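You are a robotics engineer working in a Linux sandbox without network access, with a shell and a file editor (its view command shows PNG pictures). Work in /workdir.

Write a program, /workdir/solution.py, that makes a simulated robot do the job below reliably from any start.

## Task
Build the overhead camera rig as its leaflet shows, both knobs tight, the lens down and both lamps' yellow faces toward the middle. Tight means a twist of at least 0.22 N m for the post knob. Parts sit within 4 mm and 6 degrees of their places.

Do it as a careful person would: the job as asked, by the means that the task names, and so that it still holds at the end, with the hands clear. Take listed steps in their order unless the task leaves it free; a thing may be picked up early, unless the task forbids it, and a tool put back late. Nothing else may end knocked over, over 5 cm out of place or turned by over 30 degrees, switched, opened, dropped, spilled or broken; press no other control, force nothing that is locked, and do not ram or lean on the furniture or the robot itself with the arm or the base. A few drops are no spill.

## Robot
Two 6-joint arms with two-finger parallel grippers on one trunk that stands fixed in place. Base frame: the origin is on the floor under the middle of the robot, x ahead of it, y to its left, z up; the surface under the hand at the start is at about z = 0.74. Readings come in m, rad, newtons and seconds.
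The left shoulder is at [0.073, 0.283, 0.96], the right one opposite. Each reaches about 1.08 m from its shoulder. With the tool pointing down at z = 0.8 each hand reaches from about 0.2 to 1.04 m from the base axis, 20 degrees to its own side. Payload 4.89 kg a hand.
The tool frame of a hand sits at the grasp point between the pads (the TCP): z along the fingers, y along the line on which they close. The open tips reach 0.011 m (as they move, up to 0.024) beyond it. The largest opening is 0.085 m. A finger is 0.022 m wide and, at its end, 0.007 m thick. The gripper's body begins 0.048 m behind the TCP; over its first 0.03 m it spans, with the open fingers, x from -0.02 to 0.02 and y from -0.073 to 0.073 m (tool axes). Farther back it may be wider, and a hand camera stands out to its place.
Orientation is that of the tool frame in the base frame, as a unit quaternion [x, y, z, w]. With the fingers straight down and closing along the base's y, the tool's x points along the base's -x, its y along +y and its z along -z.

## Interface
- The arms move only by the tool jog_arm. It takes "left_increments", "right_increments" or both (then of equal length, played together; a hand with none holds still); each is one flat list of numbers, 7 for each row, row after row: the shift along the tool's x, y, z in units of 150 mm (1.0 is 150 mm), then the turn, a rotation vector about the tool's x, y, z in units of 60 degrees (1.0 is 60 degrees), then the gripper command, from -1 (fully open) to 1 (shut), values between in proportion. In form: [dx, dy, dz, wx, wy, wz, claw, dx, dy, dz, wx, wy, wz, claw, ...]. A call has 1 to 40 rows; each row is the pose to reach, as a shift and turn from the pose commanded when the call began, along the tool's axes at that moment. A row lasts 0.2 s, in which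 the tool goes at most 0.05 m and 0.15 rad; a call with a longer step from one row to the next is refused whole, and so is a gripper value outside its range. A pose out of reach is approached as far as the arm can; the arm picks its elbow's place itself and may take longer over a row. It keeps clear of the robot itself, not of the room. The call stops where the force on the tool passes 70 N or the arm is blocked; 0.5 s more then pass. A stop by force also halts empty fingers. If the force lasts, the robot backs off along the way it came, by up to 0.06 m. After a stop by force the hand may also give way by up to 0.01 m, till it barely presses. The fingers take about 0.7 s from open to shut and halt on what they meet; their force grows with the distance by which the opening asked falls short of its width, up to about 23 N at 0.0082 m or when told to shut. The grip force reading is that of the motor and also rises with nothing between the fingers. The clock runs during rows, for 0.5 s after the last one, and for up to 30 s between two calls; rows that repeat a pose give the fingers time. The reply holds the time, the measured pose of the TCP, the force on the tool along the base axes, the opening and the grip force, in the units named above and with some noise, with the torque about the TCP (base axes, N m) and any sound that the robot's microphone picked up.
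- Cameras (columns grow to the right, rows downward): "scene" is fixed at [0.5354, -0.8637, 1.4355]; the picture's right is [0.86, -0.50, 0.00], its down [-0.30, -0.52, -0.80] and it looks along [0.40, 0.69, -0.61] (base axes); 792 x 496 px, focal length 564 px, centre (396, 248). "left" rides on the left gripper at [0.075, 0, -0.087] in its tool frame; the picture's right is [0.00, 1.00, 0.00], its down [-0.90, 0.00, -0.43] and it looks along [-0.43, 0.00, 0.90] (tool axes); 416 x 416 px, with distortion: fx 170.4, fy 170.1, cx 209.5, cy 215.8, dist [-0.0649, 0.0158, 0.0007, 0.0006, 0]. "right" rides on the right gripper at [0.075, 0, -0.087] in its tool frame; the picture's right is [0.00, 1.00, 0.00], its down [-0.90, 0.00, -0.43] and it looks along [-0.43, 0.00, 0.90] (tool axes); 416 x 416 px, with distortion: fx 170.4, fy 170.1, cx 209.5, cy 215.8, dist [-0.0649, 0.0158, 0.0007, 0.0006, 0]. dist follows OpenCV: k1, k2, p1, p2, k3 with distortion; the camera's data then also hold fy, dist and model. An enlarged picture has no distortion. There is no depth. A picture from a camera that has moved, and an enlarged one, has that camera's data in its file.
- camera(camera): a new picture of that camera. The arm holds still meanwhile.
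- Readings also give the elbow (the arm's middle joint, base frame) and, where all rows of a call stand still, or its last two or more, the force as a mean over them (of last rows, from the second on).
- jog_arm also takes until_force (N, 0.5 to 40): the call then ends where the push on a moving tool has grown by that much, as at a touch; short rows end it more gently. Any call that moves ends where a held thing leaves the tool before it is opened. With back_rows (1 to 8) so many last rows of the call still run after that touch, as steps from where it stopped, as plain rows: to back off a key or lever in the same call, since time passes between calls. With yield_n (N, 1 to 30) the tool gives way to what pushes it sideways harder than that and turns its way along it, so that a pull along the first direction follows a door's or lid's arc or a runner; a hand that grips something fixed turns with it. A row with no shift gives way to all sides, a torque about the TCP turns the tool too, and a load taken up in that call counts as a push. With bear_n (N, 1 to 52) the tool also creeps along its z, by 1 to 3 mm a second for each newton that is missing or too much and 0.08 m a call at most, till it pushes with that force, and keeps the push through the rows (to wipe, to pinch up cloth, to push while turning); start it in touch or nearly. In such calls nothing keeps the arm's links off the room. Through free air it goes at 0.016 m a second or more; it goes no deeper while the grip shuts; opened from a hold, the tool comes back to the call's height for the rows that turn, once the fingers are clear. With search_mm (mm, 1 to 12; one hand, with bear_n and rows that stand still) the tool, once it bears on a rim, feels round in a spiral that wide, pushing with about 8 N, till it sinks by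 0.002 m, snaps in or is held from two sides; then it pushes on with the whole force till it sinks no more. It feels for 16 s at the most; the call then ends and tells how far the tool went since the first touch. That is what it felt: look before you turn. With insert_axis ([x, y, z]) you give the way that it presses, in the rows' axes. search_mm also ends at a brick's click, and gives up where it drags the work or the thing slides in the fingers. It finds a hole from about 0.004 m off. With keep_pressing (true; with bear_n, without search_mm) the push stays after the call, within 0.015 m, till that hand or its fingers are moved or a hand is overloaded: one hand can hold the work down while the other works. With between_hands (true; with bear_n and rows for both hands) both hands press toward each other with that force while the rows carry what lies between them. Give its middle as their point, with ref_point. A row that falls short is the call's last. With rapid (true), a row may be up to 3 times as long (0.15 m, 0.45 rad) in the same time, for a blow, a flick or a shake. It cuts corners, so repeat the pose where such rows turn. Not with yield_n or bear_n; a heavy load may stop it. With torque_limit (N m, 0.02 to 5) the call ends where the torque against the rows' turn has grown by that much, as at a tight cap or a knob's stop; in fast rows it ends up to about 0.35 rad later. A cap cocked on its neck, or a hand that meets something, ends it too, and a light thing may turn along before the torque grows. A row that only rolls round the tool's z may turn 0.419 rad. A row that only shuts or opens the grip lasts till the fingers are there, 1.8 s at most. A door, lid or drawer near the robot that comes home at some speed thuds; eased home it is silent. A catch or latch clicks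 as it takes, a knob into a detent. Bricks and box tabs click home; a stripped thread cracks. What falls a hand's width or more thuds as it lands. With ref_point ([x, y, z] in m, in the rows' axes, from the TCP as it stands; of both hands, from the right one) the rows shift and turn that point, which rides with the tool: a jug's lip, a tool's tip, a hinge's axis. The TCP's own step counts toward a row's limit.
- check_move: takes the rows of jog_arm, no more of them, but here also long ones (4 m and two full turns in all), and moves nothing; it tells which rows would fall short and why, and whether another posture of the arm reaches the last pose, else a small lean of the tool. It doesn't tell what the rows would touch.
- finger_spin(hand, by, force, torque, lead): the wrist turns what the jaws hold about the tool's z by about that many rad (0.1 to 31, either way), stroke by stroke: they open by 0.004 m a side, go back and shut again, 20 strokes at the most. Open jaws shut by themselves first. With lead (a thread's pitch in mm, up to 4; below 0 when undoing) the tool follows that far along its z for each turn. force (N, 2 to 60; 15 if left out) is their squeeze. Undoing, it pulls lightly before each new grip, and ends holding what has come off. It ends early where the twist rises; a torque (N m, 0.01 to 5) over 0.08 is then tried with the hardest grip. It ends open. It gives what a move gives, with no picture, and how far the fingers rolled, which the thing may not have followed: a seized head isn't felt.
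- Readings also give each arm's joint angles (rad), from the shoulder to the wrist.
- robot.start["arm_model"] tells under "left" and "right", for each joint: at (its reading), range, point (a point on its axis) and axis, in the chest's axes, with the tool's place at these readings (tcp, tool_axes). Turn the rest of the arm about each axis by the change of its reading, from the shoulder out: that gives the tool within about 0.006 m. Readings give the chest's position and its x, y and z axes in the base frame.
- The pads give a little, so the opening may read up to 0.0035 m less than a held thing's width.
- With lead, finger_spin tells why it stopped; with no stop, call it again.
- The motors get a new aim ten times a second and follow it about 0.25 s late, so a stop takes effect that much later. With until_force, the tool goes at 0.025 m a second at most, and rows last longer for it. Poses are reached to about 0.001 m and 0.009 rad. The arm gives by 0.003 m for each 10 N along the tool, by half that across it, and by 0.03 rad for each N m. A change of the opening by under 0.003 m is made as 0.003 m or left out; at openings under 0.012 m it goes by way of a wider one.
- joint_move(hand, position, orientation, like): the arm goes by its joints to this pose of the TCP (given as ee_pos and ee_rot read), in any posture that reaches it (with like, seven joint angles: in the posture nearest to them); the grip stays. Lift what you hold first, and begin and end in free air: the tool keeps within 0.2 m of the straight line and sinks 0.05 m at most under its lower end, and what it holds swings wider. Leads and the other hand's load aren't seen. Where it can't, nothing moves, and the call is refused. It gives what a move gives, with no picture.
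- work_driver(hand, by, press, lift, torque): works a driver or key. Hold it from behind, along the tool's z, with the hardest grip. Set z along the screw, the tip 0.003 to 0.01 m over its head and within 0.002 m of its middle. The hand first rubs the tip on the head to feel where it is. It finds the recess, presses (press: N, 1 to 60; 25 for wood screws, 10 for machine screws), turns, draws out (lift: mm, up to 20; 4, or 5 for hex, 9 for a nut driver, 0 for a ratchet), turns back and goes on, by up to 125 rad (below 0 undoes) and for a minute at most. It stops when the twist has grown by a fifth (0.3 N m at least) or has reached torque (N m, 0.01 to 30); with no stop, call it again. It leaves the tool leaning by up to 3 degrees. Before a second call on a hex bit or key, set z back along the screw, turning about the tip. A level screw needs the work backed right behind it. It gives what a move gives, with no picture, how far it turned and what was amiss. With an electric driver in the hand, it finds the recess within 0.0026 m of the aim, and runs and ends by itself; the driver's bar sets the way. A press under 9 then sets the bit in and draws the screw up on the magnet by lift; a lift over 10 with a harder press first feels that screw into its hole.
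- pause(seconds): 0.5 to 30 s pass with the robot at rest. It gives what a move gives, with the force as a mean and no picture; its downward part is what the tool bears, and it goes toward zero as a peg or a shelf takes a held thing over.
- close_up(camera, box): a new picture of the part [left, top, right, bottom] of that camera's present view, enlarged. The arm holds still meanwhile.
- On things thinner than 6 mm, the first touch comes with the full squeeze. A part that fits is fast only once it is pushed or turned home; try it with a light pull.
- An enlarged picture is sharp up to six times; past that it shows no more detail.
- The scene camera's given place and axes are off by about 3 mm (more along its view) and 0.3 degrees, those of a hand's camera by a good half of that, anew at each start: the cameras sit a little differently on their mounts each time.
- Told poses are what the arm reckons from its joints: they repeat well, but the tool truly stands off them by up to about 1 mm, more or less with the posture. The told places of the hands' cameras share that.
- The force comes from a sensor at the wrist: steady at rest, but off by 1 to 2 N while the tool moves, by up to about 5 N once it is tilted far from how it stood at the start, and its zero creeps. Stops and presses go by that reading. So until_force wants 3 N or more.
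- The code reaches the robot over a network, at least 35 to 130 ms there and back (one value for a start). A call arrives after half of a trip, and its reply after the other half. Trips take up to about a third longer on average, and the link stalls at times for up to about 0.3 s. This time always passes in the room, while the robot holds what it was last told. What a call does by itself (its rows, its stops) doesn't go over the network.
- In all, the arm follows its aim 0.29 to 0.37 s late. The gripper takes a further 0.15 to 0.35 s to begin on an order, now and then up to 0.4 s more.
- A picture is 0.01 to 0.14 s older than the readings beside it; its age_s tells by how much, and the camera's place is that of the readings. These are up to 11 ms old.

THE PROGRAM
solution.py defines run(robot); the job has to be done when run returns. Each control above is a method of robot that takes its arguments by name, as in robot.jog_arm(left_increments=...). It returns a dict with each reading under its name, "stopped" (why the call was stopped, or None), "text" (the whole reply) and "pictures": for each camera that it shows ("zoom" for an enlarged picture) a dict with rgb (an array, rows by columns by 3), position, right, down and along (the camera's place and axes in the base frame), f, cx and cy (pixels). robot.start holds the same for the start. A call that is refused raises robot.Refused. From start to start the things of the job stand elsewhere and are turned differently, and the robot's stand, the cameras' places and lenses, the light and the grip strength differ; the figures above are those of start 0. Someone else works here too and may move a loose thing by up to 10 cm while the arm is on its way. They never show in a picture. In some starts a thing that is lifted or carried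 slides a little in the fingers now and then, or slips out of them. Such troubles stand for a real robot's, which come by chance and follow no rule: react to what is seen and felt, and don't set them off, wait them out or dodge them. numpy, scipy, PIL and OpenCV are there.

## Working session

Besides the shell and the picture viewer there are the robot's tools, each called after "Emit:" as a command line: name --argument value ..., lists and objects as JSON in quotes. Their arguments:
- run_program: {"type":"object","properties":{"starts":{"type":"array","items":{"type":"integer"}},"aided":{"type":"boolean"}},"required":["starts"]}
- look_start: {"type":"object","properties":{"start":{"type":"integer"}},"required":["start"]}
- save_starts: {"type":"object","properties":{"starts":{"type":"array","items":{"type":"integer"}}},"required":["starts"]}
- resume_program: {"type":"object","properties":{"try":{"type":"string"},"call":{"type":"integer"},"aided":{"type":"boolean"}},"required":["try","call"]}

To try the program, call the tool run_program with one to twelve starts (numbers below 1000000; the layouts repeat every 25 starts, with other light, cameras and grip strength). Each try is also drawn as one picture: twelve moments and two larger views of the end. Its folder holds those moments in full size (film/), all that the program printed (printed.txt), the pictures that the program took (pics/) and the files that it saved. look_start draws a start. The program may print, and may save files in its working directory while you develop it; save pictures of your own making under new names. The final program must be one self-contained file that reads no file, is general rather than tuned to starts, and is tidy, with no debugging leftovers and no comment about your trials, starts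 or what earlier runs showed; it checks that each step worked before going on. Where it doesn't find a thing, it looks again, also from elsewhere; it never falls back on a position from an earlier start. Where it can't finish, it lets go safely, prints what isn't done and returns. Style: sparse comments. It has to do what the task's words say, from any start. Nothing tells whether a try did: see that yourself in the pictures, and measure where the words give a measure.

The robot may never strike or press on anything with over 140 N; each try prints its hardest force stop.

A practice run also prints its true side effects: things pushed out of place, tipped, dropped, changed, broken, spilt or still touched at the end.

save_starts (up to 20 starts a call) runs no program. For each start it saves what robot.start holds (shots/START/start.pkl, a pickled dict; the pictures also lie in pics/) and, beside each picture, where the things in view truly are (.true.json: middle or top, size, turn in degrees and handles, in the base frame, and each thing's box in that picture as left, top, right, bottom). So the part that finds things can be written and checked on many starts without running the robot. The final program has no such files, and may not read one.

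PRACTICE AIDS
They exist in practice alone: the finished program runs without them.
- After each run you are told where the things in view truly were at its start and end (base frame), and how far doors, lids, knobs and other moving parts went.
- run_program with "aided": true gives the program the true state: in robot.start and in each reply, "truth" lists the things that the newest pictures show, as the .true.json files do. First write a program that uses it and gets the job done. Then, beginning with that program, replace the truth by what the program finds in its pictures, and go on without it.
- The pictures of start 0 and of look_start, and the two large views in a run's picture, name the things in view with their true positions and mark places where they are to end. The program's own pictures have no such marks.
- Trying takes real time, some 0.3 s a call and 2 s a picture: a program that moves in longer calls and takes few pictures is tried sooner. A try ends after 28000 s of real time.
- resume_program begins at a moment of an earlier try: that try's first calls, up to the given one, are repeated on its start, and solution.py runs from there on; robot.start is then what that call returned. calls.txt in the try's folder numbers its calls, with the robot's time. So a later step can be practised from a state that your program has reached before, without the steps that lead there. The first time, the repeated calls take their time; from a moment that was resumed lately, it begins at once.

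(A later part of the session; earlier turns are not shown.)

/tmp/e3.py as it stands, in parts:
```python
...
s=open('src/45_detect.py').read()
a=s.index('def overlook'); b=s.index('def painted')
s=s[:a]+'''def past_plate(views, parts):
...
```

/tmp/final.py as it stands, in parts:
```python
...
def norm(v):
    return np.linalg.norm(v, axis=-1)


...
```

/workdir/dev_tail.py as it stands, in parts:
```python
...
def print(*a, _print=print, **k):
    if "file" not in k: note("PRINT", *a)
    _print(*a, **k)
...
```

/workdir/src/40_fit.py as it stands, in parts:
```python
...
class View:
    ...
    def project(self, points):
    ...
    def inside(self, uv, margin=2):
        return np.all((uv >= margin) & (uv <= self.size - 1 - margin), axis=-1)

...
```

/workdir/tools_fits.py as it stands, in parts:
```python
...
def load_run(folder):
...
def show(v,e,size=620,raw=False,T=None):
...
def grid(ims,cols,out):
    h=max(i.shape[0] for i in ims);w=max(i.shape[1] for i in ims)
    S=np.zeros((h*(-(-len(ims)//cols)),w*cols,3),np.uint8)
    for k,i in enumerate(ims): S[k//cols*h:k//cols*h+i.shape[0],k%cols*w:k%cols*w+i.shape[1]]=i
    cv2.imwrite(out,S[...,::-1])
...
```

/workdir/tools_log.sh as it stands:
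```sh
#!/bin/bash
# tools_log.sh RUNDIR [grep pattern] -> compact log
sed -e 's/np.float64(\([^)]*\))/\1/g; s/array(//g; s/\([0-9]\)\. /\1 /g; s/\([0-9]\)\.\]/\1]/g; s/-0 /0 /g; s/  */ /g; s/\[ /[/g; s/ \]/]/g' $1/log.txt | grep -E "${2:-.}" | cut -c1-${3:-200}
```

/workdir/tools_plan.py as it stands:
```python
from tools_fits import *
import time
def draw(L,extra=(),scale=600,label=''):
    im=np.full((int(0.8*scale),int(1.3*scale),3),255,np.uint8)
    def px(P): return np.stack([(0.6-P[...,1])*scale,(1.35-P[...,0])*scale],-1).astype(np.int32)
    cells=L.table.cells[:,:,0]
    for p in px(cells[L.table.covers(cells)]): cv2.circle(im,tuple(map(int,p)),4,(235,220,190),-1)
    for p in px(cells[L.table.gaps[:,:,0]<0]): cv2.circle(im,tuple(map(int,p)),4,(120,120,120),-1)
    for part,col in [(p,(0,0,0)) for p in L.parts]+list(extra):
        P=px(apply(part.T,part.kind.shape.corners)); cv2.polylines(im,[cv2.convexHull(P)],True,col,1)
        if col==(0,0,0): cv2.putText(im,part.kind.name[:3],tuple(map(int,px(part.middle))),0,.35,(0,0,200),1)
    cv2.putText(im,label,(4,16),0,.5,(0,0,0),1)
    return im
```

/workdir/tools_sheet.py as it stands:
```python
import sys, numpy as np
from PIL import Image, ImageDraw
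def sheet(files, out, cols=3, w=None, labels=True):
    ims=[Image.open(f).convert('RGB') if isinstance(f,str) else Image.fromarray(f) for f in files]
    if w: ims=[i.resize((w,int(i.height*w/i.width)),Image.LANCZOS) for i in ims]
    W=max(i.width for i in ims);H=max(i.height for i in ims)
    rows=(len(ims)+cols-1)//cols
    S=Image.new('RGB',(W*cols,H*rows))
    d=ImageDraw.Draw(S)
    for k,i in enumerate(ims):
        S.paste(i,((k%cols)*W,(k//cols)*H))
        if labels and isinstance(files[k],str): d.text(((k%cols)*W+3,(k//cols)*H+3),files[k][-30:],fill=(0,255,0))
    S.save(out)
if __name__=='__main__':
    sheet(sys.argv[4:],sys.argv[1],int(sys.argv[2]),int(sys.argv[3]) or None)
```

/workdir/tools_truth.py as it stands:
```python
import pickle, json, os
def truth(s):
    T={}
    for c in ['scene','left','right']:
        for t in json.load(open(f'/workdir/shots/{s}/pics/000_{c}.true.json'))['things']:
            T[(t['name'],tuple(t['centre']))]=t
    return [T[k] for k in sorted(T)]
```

```bash
cd /workdir && cat src/50_* && cat tools_fits.py | cut -c1-200 && cat exp/drop.py dev_tail.py build.sh virt.sh
```

```text
# ---------------------------------------------------------------- driving an arm

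class Trouble(Exception):
    """Something did not go as planned; a new look and a new try may mend it."""


def between(A, B, shares):
    shares = np.asarray(shares, float)[:, None]
    out = np.repeat(A[None], len(shares), axis=0)
    out[:, :3, :3] = A[:3, :3] @ rot(shares * rotvec(A[:3, :3].T @ B[:3, :3]))
    out[:, :3, 3] += shares * (B[:3, 3] - A[:3, 3])
    return out


def line(A, B, step):
    turn = norm(rotvec(A[:3, :3].T @ B[:3, :3]))
    count = int(max(norm(B[:3, 3] - A[:3, 3]) / step, turn / min(0.13, step * 8))) + 1
    return list(between(A, B, np.arange(1, count + 1) / count))


class Link:
    """The robot's controls, with its newest readings."""

    def __init__(self, robot):
        self.robot = robot
        self.readings = robot.start

    def call(self, control, **arguments):
        try:
            reply = getattr(self.robot, control)(**arguments)
        except self.robot.Refused as refusal:
            raise Trouble(f"{control} was refused: {refusal}") from None
        if "t" in reply:
            self.readings = reply
        return reply

    def play(self, paths, **options):
        """Takes each arm through its tool poses and tells why it stopped early, if it did."""
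        origins = {arm: arm.T for arm in paths}
        for first in range(0, len(next(iter(paths.values()))), 40):
            rows = {}
            for arm, path in paths.items():
                part = np.array(path[first:first + 40])
                steps = untwist(inverse(origins[arm]) @ part) / np.repeat([0.15, np.pi / 3], 3)
                rows[arm.name + "_increments"] = np.c_[steps, np.full(len(part), arm.claw)].ravel().tolist()
                origins[arm] = part[-1]
            stopped = self.call("jog_arm", **rows, **options)["stopped"]
            if stopped and "blocked" in stopped:
                raise Trouble(stopped)
            if stopped:
                return stopped
        return None


class Arm:
    def __init__(self, link, name):
        self.link, self.name = link, name
        self.side = 1 if name == "left" else -1
        self.bias = np.eye(4)
        self.lens = View(link.readings["pictures"][name], name)
        self.mount = self.told_mount = inverse(self.T) @ self.lens.told
        self.wood = None
        self.claw = -1.0
        self.shut = False
        self.load = None
        self.held = self.gripped = None
        self.grip_width = self.clearest = 0.0

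    def reading(self, what):
        return np.array(self.link.readings[f"{self.name}_{what}"], float)

    @property
    def reckoned(self):
        return pose(Rotation.from_quat(self.reading("ee_rot")).as_matrix(), self.reading("ee_pos"))

    @property
    def T(self):
        return self.reckoned @ self.bias

    @property
    def joints(self):
        return solve_joints(self.side, self.T)[0]

    @property
    def width(self):
        return float(self.reading("grip_width"))

    @property
    def force(self):
        return self.reading("ft_force")

    @property
    def holds(self):
        return self.width > 0.4 * self.grip_width

    @property
    def balls(self):
        """Balls in the tool's frame that cover the gripper and its load."""
        balls = hand_balls(round(self.width / MM))
        if self.load is None:
            return balls
        own = self.load.kind.shape.balls
        return np.vstack([balls, np.c_[apply(self.held, own[:, :3]), own[:, 3]]])

    def play(self, path, **options):
        return self.link.play({self: path}, **options)

    def glide(self, T, step=0.015, hold=2, **options):
        return self.play(line(self.T, T, step) + [T] * hold, **options)

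    def jaws(self, width):
        self.claw, self.shut = float(np.clip(1 - 2 * width / OPEN, -1, 1)), False
        self.play([self.T])
        self.play([self.T] * 2)

    def grip(self, width=0.0):
        self.jaws(width)
        self.shut = True

    def pinches(self, shape, T):
        """Whether both pads would touch a shape at that pose."""
        half, end = self.width / 2 / MM, tip(self.width) / MM
        pads = [patch((-8, 0, 8), [k * half], end - np.arange(0, 36, 4)) for k in (-1, 1)]
        return all(shape.distance(apply(inverse(T) @ self.T, pad)).min() < 2.5 * MM for pad in pads)

    def settle(self, goal, point=(0, 0, 0)):
        """Trims the pose, in the steps that the arm can make, so that a point of the tool's frame comes right."""
        for _ in range(4):
            error = inverse(self.T) @ goal
            turn = rotvec(error[:3, :3])
            turn[np.abs(turn) < 0.0048] = 0
            shift = apply(error, point) - rot(turn) @ point
            shift[np.abs(shift) < 0.65 * MM] = 0
            if not (turn.any() or shift.any()):
                return
            self.glide(self.T @ pose(rot(turn), shift), step=0.008)

    def picture(self, box):
        reply = self.link.call("close_up", camera=self.name, box=[int(v) for v in box])
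        view = View(reply["pictures"]["zoom"], self.name)
        view.tool = view.told @ inverse(self.told_mount)
        self.bias = inverse(self.reckoned) @ view.tool
        view.T = view.tool @ self.mount
        view.blinds = [(hand_shape(round(self.width / MM)), view.tool)]
        view.wood = self.wood
        return view

    def sees(self, tool, points, bodies):
        """Which of the points the camera would show with the tool at that pose."""
        self.lens.T = tool @ self.mount
        hidden = self.lens.hidden(points, [(hand_shape(round(self.width / MM)), tool), *bodies])
        return self.lens.inside(self.lens.project(points), 8) & ~hidden

    def look(self, points, margin=10):
        """An enlarged picture of those of the points that the camera sees."""
        self.lens.T = self.T @ self.mount
        uv = self.lens.project(points)
        uv = uv[self.lens.inside(uv) & ((points - self.lens.eye) @ self.lens.T[:3, 2] > 0.02)]
        if not len(uv):
            raise Trouble("the place is out of the camera's view")
        size = np.clip(np.ptp(uv, axis=0).max() + 2 * margin, 72, self.lens.size.min() - 4)
        corner = np.clip((uv.min(0) + uv.max(0) - size) / 2, 2, self.lens.size - 2 - size)
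        return self.picture([*corner, *(corner + size)])

    def calibrate(self):
        """Finds where the camera truly sits, from how it sees the open pads."""
        pads = pad_edges(round(self.width / MM, 1))
        view = self.look(apply(self.T, pads.points), margin=16)
        view.T, view.blinds = view.told, []
        fit = fit_edges(pads, self.T, [view], self.T, [7 * MM] * 3 + [0] * 3, [4 * MM] * 3 + [0.001] * 3)
        if fit.score > 0.45:
            self.mount = inverse(fit.T) @ view.told
"""python tools_fits.py RUNDIR out.png [calls...]  -> sheet of logged fits (call = its last picture; suffix r = raw, p = prior)"""
import sys
from dev_common import *
def load_run(folder):
    D=pickle.load(open(folder+'/fits.pkl','rb'))
    files=sorted(glob.glob(folder+'/pics/*_zoom.png'),key=lambda f:int(f.split('/')[-1].split('_')[0]))
    class Lazy(dict):
        def __missing__(self,n):
            d=D['views'][n]; v=View.__new__(View); v.__dict__.update(d); v.rgb=cv2.imdecode(d['rgb'],1) if 'rgb' in d else cv2.imread(files[d['index']])[...,::-1].copy(); v.labels=None; v.floor=None
            v.blinds=[(hand_shape(round(v.width)),v.tool)]; self[n]=v; return v
    D['view']=Lazy()
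    for e in D['fits']:
        e['shape']=KINDS[e['kind']].shape; e['bodies']=[(KINDS[n].shape,U) for n,U in e['others'] if n]
    return D
def load_layout(state):
    L=Layout(); cells=L.table.cells; L.table.__dict__.update(state['table']); L.table.cells=cells; L.table.gaps=L.table.gaps.astype(float)
    L.parts=[Part(KINDS[n],T,s,a) for n,T,s,a in state['parts']]; seats=[]
    for n,T,k in state['seats']:
        seat=next(s for s in L.seats if s.kind.name==n and norm(s.nominal(np.eye(4))[:3,3]-T[:3,3])<.01); seats.append(seat)
        seat.part=None if k is None else L.parts[k]
    L.seats=seats
    return L
def show(v,e,size=620,raw=False,T=None):
    scale=size/v.size[0]
    im=cv2.resize((255*(v.rgb/255.)**0.7).astype(np.uint8),None,fx=scale,fy=scale,interpolation=cv2.INTER_CUBIC)
    if not raw:
        T=e['fit'] if T is None else T
        P,t=visible_edges(e['shape'],T,v,e['bodies'])
        if len(P):
            uv,n=project_edges(v,T,P,t);o,w=match_edges(v,uv,n,1.0)
            for (a,b),ww in zip((uv+.5)*scale-.5,w): cv2.circle(im,(int(round(a*8)),int(round(b*8))),6,(0,255,0) if ww>.4 else (255,0,255),-1,cv2.LINE_AA,3)
    label=f"{v.number} {e['why']} {e['kind']} {e['score']:.2f}" if e else str(v.number)
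    cv2.putText(im,label,(4,16),0,.5,(255,255,255),3);cv2.putText(im,label,(4,16),0,.5,(0,0,0),1)
    return im
def grid(ims,cols,out):
    h=max(i.shape[0] for i in ims);w=max(i.shape[1] for i in ims)
    S=np.zeros((h*(-(-len(ims)//cols)),w*cols,3),np.uint8)
    for k,i in enumerate(ims): S[k//cols*h:k//cols*h+i.shape[0],k%cols*w:k%cols*w+i.shape[1]]=i
    cv2.imwrite(out,S[...,::-1])
if __name__=='__main__':
    import os
    if os.path.exists(sys.argv[2]): os.remove(sys.argv[2])
    items=[]; runs={}
    for a in sys.argv[3:]:
        folder=sys.argv[1]
        if ':' in a: s,a=a.split(':'); folder+='_start'+s
        D=runs[folder]=runs.get(folder) or load_run(folder)
        c=int(''.join(ch for ch in a if ch.isdigit()))
        es=[e for e in D['fits'] if c-2<=e['call']<=c]
        if not es: print('none',a); continue
        last=max(e['call'] for e in es); e=max((e for e in es if e['call']==last),key=lambda e:e['score'])
        items+=[(D['view'][n],e,'r' in a,e['prior'] if 'p' in a else None) for n in (e['views'][-1:] if 'o' in a else e['views'])]
    size=520 if len(items)<=6 else 400
    grid([show(v,e,size,raw,T) for v,e,raw,T in items],min(len(items),3 if len(items)<=6 else 4),sys.argv[2])

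# dev: lets go of each part once, early in its carry
DROPPED = set()
_bring = Job.bring
_chance = np.random.default_rng(int(time.time()) % 100000)
def _br(self, arm, T, height, support=None):
    part = arm.load
    if support is not None and part.kind.name not in DROPPED and part.kind.name in DROP_KINDS:
        DROPPED.add(part.kind.name)
        cost, U, opening = self.way_to_put(arm, T, height, support)
        rows = Router(self.space(arm), arm.T, shifted(U, Z * (height + 0.02)) @ inverse(arm.held)).rows()
        n = int(_chance.integers(2, 5))
        arm.play(rows[:n])
        U = arm.T @ arm.held
        note("DROP", part.kind.name, n, "low", round((outline_of(Part(part.kind, U))[:, 2].min() - TABLE) * 1000), U[:3, 3] * 1000)
        arm.claw = float(np.clip(1 - 2 * (arm.width + 0.012) / OPEN, -1, 1))
        arm.play([arm.T] * 3 + [shifted(arm.T, Z * 0.01)] + [shifted(arm.T, Z * 0.03)] * 3)
        arm.grip()
        self.check_load(arm)
    return _bring(self, arm, T, height, support)
Job.bring = _br
DROP_KINDS = set(KINDS)


# dev only
import pickle, resource, sys, time, traceback
np.set_printoptions(precision=1, suppress=True, linewidth=200)
LOG = []
CALLS = [0]
SHOTS = [0]
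OUT = open("log.txt", "w")
def note(*a):
    print(f"[{CALLS[0]}]", *[round(float(x), 4) if isinstance(x, float) else x for x in a], file=OUT, flush=True)
def print(*a, _print=print, **k):
    if "file" not in k: note("PRINT", *a)
    _print(*a, **k)
def step(frame, A, B):
    return untwist(inverse(frame) @ A @ inverse(B) @ frame) * 1000
_call = Link.call
def _logged(self, control, **kw):
    r = _call(self, control, **kw)
    CALLS[0] += 1
    low = r["text"].lower()
    if any(w in low for w in ("sound", "click", "thud", "crack", "heard", "microphone")): note("TEXT", [l for l in r["text"].split("\n") if not l.startswith(("left", "right", "chest", "t:"))])
    if r["stopped"] and "until_force" not in kw: note("STOP", control, r["stopped"])
    return r
Link.call = _logged
_picture = Arm.picture
def _pic(self, box):
    v = _picture(self, box); v.number = CALLS[0]; v.width = self.width * 1000; v.index = SHOTS[0]; SHOTS[0] += 1
    return v
Arm.picture = _pic
def _name(shape):
    return next((k.name for k in KINDS.values() if k.shape is shape), None)
VIEWS = {}
def _pack(v):
    if v.number not in VIEWS:
        VIEWS[v.number] = {k: x for k, x in v.__dict__.items() if k not in ("labels", "blinds", "rgb", "floor")}
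    return v.number
_fit = fit_edges
def fit_edges(shape, T, views, frame, spans, sigmas, others=()):
    fit = _fit(shape, T, views, frame, spans, sigmas, others)
    if len(views) <= 2 and _name(shape) and views and views[0].number > CALLS[0] - 8 and sys._getframe(2).f_code.co_name not in ("detect", "survey", "review"):
        LOG.append(dict(call=views[-1].number, kind=_name(shape), prior=T, frame=frame, spans=spans, sigmas=sigmas, fit=fit.T, score=fit.score,
                        others=[(_name(s), U) for s, U in others], why=sys._getframe(1).f_code.co_name, views=[_pack(v) for v in views]))
    return fit
STATES = {}
SURVEYS = []
def _state(job):
    L = job.layout
    return dict(parts=[(p.kind.name, p.T, p.score, p.askew) for p in L.parts], table=dict(L.table.__dict__, cells=None, gaps=L.table.gaps.astype(np.float16)),
                seats=[(s.kind.name, s.nominal(np.eye(4)), L.parts.index(s.part) if s.part in L.parts else None) for s in L.seats],
                arms={k: (a.mount, a.told_mount, a.wood, a.claw) for k, a in job.arms.items()})
def _checkpoint(name):
    inner = getattr(Job, name)
    def outer(self, *a, **k):
        STATES[CALLS[0]] = _state(self)
        return inner(self, *a, **k)
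    setattr(Job, name, outer)
for _n in ("mount", "stage", "survey"): _checkpoint(_n)
_table = Job.pictures_of_table
def _tab(self, *a):
    views = _table(self, *a)
    SURVEYS.append([_pack(v) for v in views])
    return views
Job.pictures_of_table = _tab
_round = Job.pictures_round
def _rnd(self, *a):
    views = _round(self, *a)
    SURVEYS[-1] += [_pack(v) for v in views]
    return views
Job.pictures_round = _rnd
_run = run
def run(robot):
    try:
        _run(robot)
    except BaseException:
        note(traceback.format_exc()[-900:]); print("CRASH")
    finally:
        pickle.dump(dict(fits=LOG, views=VIEWS, states=STATES, surveys=SURVEYS), open("fits.pkl", "wb"))
        note("cpu", time.process_time(), "rss", resource.getrusage(0).ru_maxrss // 1024)
#!/bin/bash
# ./build.sh -> dev build with logging; ./build.sh final -> clean build
cd /workdir
if [ "$1" = final ]; then cat src/*.py | python3 tools_strip.py > solution.py; else cat src/*.py dev_tail.py $1 > solution.py; fi
python3 -m py_compile solution.py && wc -l solution.py
#!/bin/bash
# virt.sh A B drops : two seed lists in parallel
cd /workdir; (python3 exp/virtual.py $1 $3 > /tmp/v1.txt 2>&1 & python3 exp/virtual.py $2 $3 > /tmp/v2.txt 2>&1; wait); cat /tmp/v1.txt /tmp/v2.txt | grep -E "${4:-.}" | cut -c1-260 | head -${5:-50}; cat /tmp/v1.txt /tmp/v2.txt | awk '$2=="ok"{a++} $2=="FAIL"{b++} END{print a+0" ok",b+0" failed"}'
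```

```bash
cd /workdir && ./tools_log.sh runs/034_start100 'PRINT|found|rough|gone|at seat|MOUNT bar|base seen' 220 | tail -32; python3 - <<'E'
from tools_fits import *
D=load_run('runs/034_start100')
print([ (s[0],s[-1],len(s)) for s in D['surveys']]); print(sorted(D['states'])[-10:])
E
ls runs/034_start100 | head
```

```text
[668] rough []
[674] found []
[674] at seat bar 0.16 3288 0.0
[674] PRINT Trouble: the bar is not found
[720] base seen 0.44 [1.3 -0.5 -0.7 0 0 1.3]
[720] rough []
[726] found []
[726] at seat bar 0.18 2541 0.06
[772] base seen 0.52 [0.7 0 0 0 0 1.6]
[772] rough []
[778] found []
[778] at seat bar 0.14 2591 0.03
[778] PRINT Trouble: the bar is not found
[824] base seen 0.5 [-0.4 0.1 -0.1 0 0 1.7]
[824] rough []
[830] found []
[830] at seat bar 0.17 3285 0.0
[876] base seen 0.46 [1.3 -0.3 -0.6 0 0 1.2]
[876] rough []
[882] found []
[882] at seat bar 0.18 2521 0.06
[882] PRINT Trouble: the bar is not found
[928] base seen 0.52 [0.7 -0.1 0.2 0 0 2]
[928] rough []
[934] found []
[934] at seat bar 0.14 2588 0.02
[980] base seen 0.49 [-0.4 0.4 -0.3 0 0 2.6]
[980] rough []
[986] found []
[986] at seat bar 0.16 3295 0.0
[986] PRINT Trouble: the bar is not found
[987] PRINT Not done: bar, knob, knob, cradle, camera, microphone, windscreen
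[(6, 24, 16), (30, 48, 16), (471, 489, 16), (494, 518, 18), (523, 541, 16), (546, 570, 18), (575, 593, 16), (598, 622, 18), (627, 645, 16), (650, 674, 18), (679, 697, 16), (702, 726, 18), (731, 749, 16), (754, 778, 18), (783, 801, 16), (806, 830, 18), (835, 853, 16), (858, 882, 18), (887, 905, 16), (910, 934, 18), (939, 957, 16), (962, 986, 18)]
[466, 518, 570, 622, 674, 726, 778, 830, 882, 934]
calls.txt
film
film.png
fits.pkl
log.txt
pics
printed.txt
solution.py
```

```bash
cd /workdir && python3 - <<'E'
from tools_fits import *
D=load_run('runs/034_start100')
ns=D['surveys'][2]+D['surveys'][3]
vs=[D['view'][n] for n in ns]
spot=np.array([[0.829,-0.121,0.819]])
best=sorted([v for v in vs if v.inside(v.project(spot),30)[0]],key=lambda v:norm(v.eye-spot[0]))[:6]
grid([show(v,None,460,True) for v in best],3,'/tmp/a.png')
print([v.number for v in best])
E
```

```text
[516, 518, 511, 502, 500, 488]
```

View /tmp/a.png

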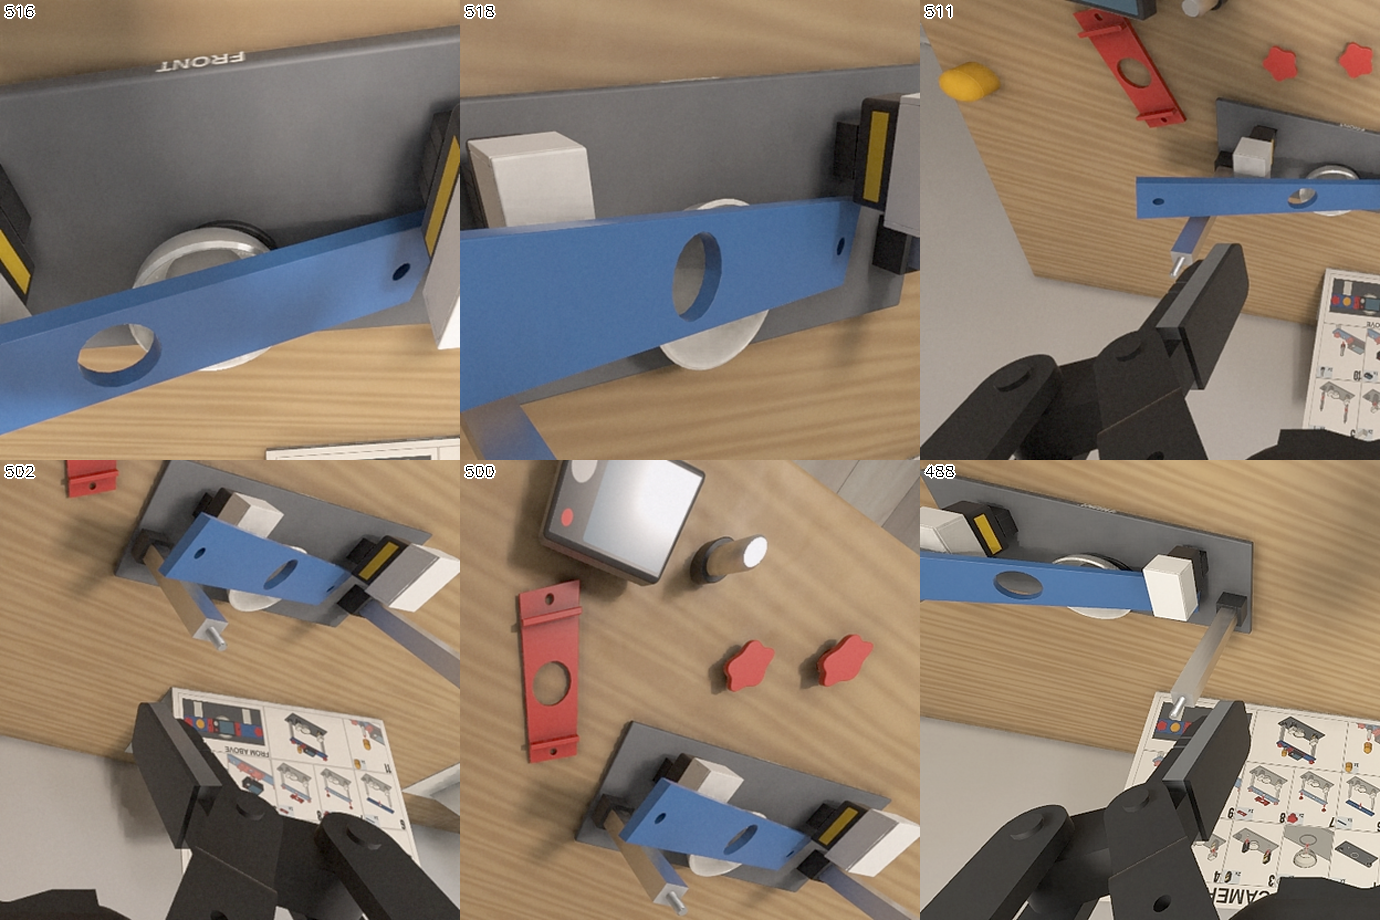

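```bash
cd /workdir && cp -r src /tmp/src_before9 && cat /tmp/p.py | cut -c1-200 | head -20; cat dev_common.py | cut -c1-200 | head -40; cat exp/virtual.py | cut -c1-220 | head -150
```

```text
import sys; sys.path.insert(0,'/workdir')
from tools_plan import *
import dev_common as C
D=pickle.load(open('/workdir/runs/034_start79/fits.pkl','rb'))
ks=[c for c in sorted(D['states']) if c>=715]; print(ks); ims=[]
for k in (ks[0],ks[-1]):
    L=load_layout(D['states'][k]); cam=next((p for p in L.parts if p.kind.name=='camera'),None)
    print(k,np.round(cam.middle*1000),np.round(cam.T[:3,:3].T,2).tolist(),cam.askew,'effort',L.effort(cam,cam.T,L.besides(cam)),L.effort(cam,cam.T,[]))
    t=time.time(); s=L.staging(cam,L.seat_for(cam)); print('staging',s.cost,len(s.carries),round(time.time()-t))
    ims.append(draw(L,scale=450))
grid(ims,2,'/tmp/o.png')
import pickle, numpy as np, glob, sys
np.set_printoptions(precision=2,suppress=True,linewidth=200)
from tools_sheet import sheet
from tools_truth import truth
for _f in sorted(glob.glob('/workdir/src/*.py')): exec(compile(open(_f).read(),_f,'exec'))
NAMES={'rig base':'base','cross bar':'bar','video lamp':'lamp','diffuser hood':'hood','square post':'post','camera cradle':'cradle','pocket camera':'camera','microphone':'microphone','microphone winds
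def draw(view,bodies,scale=2,im=None):
    if im is None: im=cv2.resize((255*(view.rgb/255.)**0.7).astype(np.uint8),None,fx=scale,fy=scale,interpolation=cv2.INTER_CUBIC)
    for k,(shape,T) in enumerate(bodies):
        P,t=visible_edges(shape,T,view,bodies[:k]+bodies[k+1:])
        if len(P)==0: continue
        uv,n=project_edges(view,T,P,t);o,w=match_edges(view,uv,n,1.0)
        for (u,v),ww in zip((uv+.5)*scale-.5,w): cv2.circle(im,(int(round(u*8)),int(round(v*8))),6,(0,255,0) if ww>.4 else (255,0,255),-1,cv2.LINE_AA,3)
    return im
def load_survey(s,folder=None):
    L=pickle.load(open(folder or f'/workdir/runs/006_start{s}/log.pkl','rb'))
    V=[]
    for h in HANDS:
        p=[p for p in L if p['tag']=='fingers' and p['cam']==h][0];v=View(p,h);T=p['T'][h]
        f=fit_edges(pad_edges(85.3),T,[v],T,[.006]*3+[0]*3,[.004]*3+[.001]*3)
        mount=inverse(f.T)@v.told
        W=[View(p,h,p['T'][h]@mount,[(hand_shape(85),p['T'][h])]) for p in L if p['tag']=='survey' and p['cam']==h]
        w=wood_tone(W)
        for v in W: v.wood=w
        V+=W
    return V
def load_scene(s):
    parts,td=pickle.load(open(f'/workdir/scenes/scene{s}.pkl','rb'));table=Table();table.__dict__.update(td)
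    return table,[Part(KINDS[n],T) for n,T in parts]
def note(*a): print(*a)
def step(frame, A, B): return untwist(inverse(frame) @ A @ inverse(B) @ frame) * 1000
"""offline kinematic rehearsal of the whole job: virtual.py first last [drop chance] [v]   (seeds < 25: known layouts)"""
import sys,time,os; sys.path.insert(0,'/workdir'); os.environ['OMP_NUM_THREADS']=os.environ['OPENBLAS_NUM_THREADS']='1'
import dev_common as C
from tools_plan import *
import traceback
KNOWN=pickle.load(open('/workdir/scenes/known.pkl','rb'))
START=pickle.load(open('/workdir/shots/0/start.pkl','rb'))
def gap(part,others): b=part.kind.shape.balls; return gap_to_parts(apply(part.T,b[:,:3]),b[:,3],others)
def fits(L,part,others,room):
    P=apply(part.T,part.kind.shape.corners)
    return gap(part,others)>room and L.table.covers(P,5*MM).all() and L.table.clutter(P).min()>room
def make(seed):
    rng=np.random.default_rng(seed)
    if seed<25: L=load_layout(KNOWN[seed]); return L.table,L.parts,rng
    while True:
        L=load_layout(KNOWN[rng.choice(list(KNOWN))]); dx=L.table.front-0.59; parts=[]; U=rng.uniform
        for name in 'base bar post post cradle camera dish lamp lamp hood hood knob knob microphone windscreen'.split():
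            kind=KINDS[name]; along=rng.random()<0.08
            for _ in range(300):
                if name=='base': x,y,a=(U(.95,1.02),U(-.15,-.05),U(170,190)) if along else (U(.83,.9),U(-.16,-.03),U(-98,-82))
                elif name=='bar': x,y,a=U(.68,.76),U(-.26,-.03),U(-100,-80)+180*rng.integers(2)
                elif name=='post': x,y,a=U(.72,.92),U(.15,.38),U(-35,35)
                elif name in('lamp','hood'): x,y,a=U(.64,.98),U(-.1,.42),U(0,360)
                else: x,y,a=U(.63,1.08 if name!='camera' or seed>=5000 else .92),U(-.57,-.1),U(0,360)
                p=Part(kind,flat(x+dx*U(.5,1),y,TABLE,a*DEG)@kind.resting(kind.rests[0]))
                if fits(L,p,parts,0.017): parts.append(p); break
            else: break
        if len(parts)==15: return L.table,parts,rng
class Robot:
    class Refused(Exception): pass
    def __init__(self):
        self.start=dict(START); self.now={k:v for k,v in START.items()}; self.job=None; self.lowest=1; self.now['t']=0
    def jog_arm(self,**kw):
        now=self.now=dict(self.now,stopped=None)
        for arm in self.job.arms.values():
            rows=kw.get(arm.name+'_increments')
            if rows is None: continue
            rows=np.reshape(rows,(-1,7)); Ts=arm.reckoned@twist(rows[:,:6]*np.repeat([0.15,np.pi/3],3)); T=Ts[-1]
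            q,spare=solve_joints(arm.side,Ts)
            if spare.min()<-0.011: self.job.flags.add(f'reach{spare.min()*1000:.0f}')
            now[arm.name+'_ee_pos']=T[:3,3]; now[arm.name+'_ee_rot']=Rotation.from_matrix(T[:3,:3]).as_quat()
            now[arm.name+'_grip_width']=max((1-rows[-1,6])/2*OPEN,self.job.between[arm.side])
            now['t']+=0.2*len(rows)+0.5
        return now
class Virtual(Job):
    def setup(self,seed,drops,verbose):
        self.layout.table,self.truth,self.rng=make(seed); self.flags=set(); self.between={1:0,-1:0}; self.drops=drops; self.trail=[]; self.verbose=verbose
        for arm in self.arms.values():
            arm.picture=lambda box:None
    def survey(self):
        L=self.layout; self.withdraw()
        if len(L.rig)==1: L.seats[0].part=None
        for p in self.truth:
            if p not in L.parts:
                if hasattr(p,'fate'): p.T=p.fate; del p.fate
                L.parts.append(p)
        L.seats[0].part=bases_among(L.parts)[0]
    def measure_loose(self,arm,part,tool):
        self.stereo(arm,[tool],part,outline_of(part),12*MM); return True
    def measure_fixed(self,arm,part,tools,site,radius,doubt=False):
        points=apply(part.T,part.kind.shape.corners); points=points[norm(points-site)<radius]
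        self.stereo(arm,tools,part,points[::1+len(points)//40],8*MM); return Fit(part.T,1)
    def check_load(self,arm):
        part=arm.load; part.T=arm.T@arm.held
        if not arm.holds: raise Trouble(f'the {part.kind.name} has left the fingers')
        return False
    def bring(self,arm,T,height,support=None):
        part=arm.load
        if self.rng.random()<self.drops and part.kind.name!='dish':
            self.trail.append('D:'+part.kind.name[:3])
            for k in range(500):
                rests=[r for r in part.kind.rests if round(norm(r)/DEG) not in (78,72)]
                rest=rests[self.rng.integers(len(rests))]
                part.fate=flat(*(part.middle[:2]+self.rng.normal(0,.05,2)),TABLE,self.rng.uniform(0,7))@part.kind.resting(rest)
                if fits(self.layout,Part(part.kind,part.fate),self.layout.besides(part),0.001): break
            self.trail[-1]+=str(part.kind.rest_of(part.fate))
            self.between[arm.side]=0; self.link.readings[arm.name+'_grip_width']=0
            self.check_load(arm)
        return Job.bring(self,arm,T,height,support)
    def close_in(self,arm,part,goal):
        self.go(arm,backed(goal)); arm.look(padded(outline_of(part),8*MM)); arm.glide(goal)
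        self.between[arm.side]=30.8*MM if part.kind.name=='base' else self.next_width
    def seize(self,arm,part,grip,width):
        self.next_width=width; return Job.seize(self,arm,part,grip,width)
    def lower(self,arm,by,force): arm.glide(shifted(arm.T,-Z*5*MM))
    def let_go(self,arm,*a): self.between[arm.side]=0; Job.let_go(self,arm,*a)
    def drop_off(self,arm):
        part=arm.load; self.trail.append('DROPOFF'); rest=part.kind.rests[part.kind.rest_of(part.T)]
        part.fate=next(self.layout.free_places(part,part.T,self.layout.besides(part),rest))[1]; self.layout.forget(part); self.let_go(arm,OPEN)
    def insert(self,arm,home): arm.glide(home@inverse(arm.held))
    def tighten(self,arm,home,proud): arm.load=None; return True
    def drag(self,goal,hands): Job.drag(self,goal,hands); self.between={1:0,-1:0}
C.fit_resting=lambda kind,T,*a,**k:[Part(kind,T,1)]
def rehearse(seed,drops=0.0,verbose=False):
    robot=Robot(); t=time.time(); printed=[]
    def factory(r):
        job=robot.job=Virtual(r); job.setup(seed,drops,verbose); return job
    def note(*a):
        if verbose and not str(a[0]).startswith('  '): print(*a)
        if a[0] in('BLOCKER','FETCH','STAGE','CLEAR','PASS','LEANER','NUDGE'): robot.job.trail.append(a[0][0]+':'+a[1][:3]+'?'*(a[1][-1]=='?'))
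        if a[0]=='MOUNT' and a[2]>2: robot.job.trail.append(f'M:{a[1][:3]}{a[2]}')
        if 'File "' in str(a[0]) and not robot.job.flags: print(str(a[0])[-420:]); robot.job.flags.add('BUG')
    def say(*a):
        if verbose: print(*a)
        printed.append(' '.join(map(str,a))); robot.job.trail.append('['+printed[-1].replace('Trouble: ','').replace('the ','')[:44]+']')
    C.note,C.print,C.traceback=note,say,traceback; real=C.Job; C.Job=factory
    try: C.run(robot)
    finally: C.Job=real
    ok=printed[-1].startswith('The rig')
    trail=[k+(f'x{n}' if n>1 else '') for k,n in ((k,len(list(g))) for k,g in itertools.groupby(robot.job.trail[:-1]))]
    for n in (2,3,4):
        k=0
        while k+2*n<=len(trail):
            if trail[k:k+n]==trail[k+n:k+2*n]: del trail[k:k+n]
            else: k+=1
    print(seed,'ok' if ok else 'FAIL',f'{time.time()-t:.0f}s',' '.join(t for t in trail if 'has left' not in t)[:330],*robot.job.flags,flush=True)
    return robot.job
if __name__=='__main__':
    seeds=list(KNOWN) if sys.argv[1]=='known' else [int(s) for s in sys.argv[1].split(',') if s] if ',' in sys.argv[1] else range(*map(int,sys.argv[1].split(':')))
    for seed in seeds:
        job=rehearse(seed,float(sys.argv[2]) if len(sys.argv)>2 else 0,len(sys.argv)>3)
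        if len(sys.argv)>3:
            L=Layout(); L.table,L.parts,_=make(seed); grid([draw(L,scale=450),draw(job.layout,scale=450)],2,'/tmp/o.png')
```

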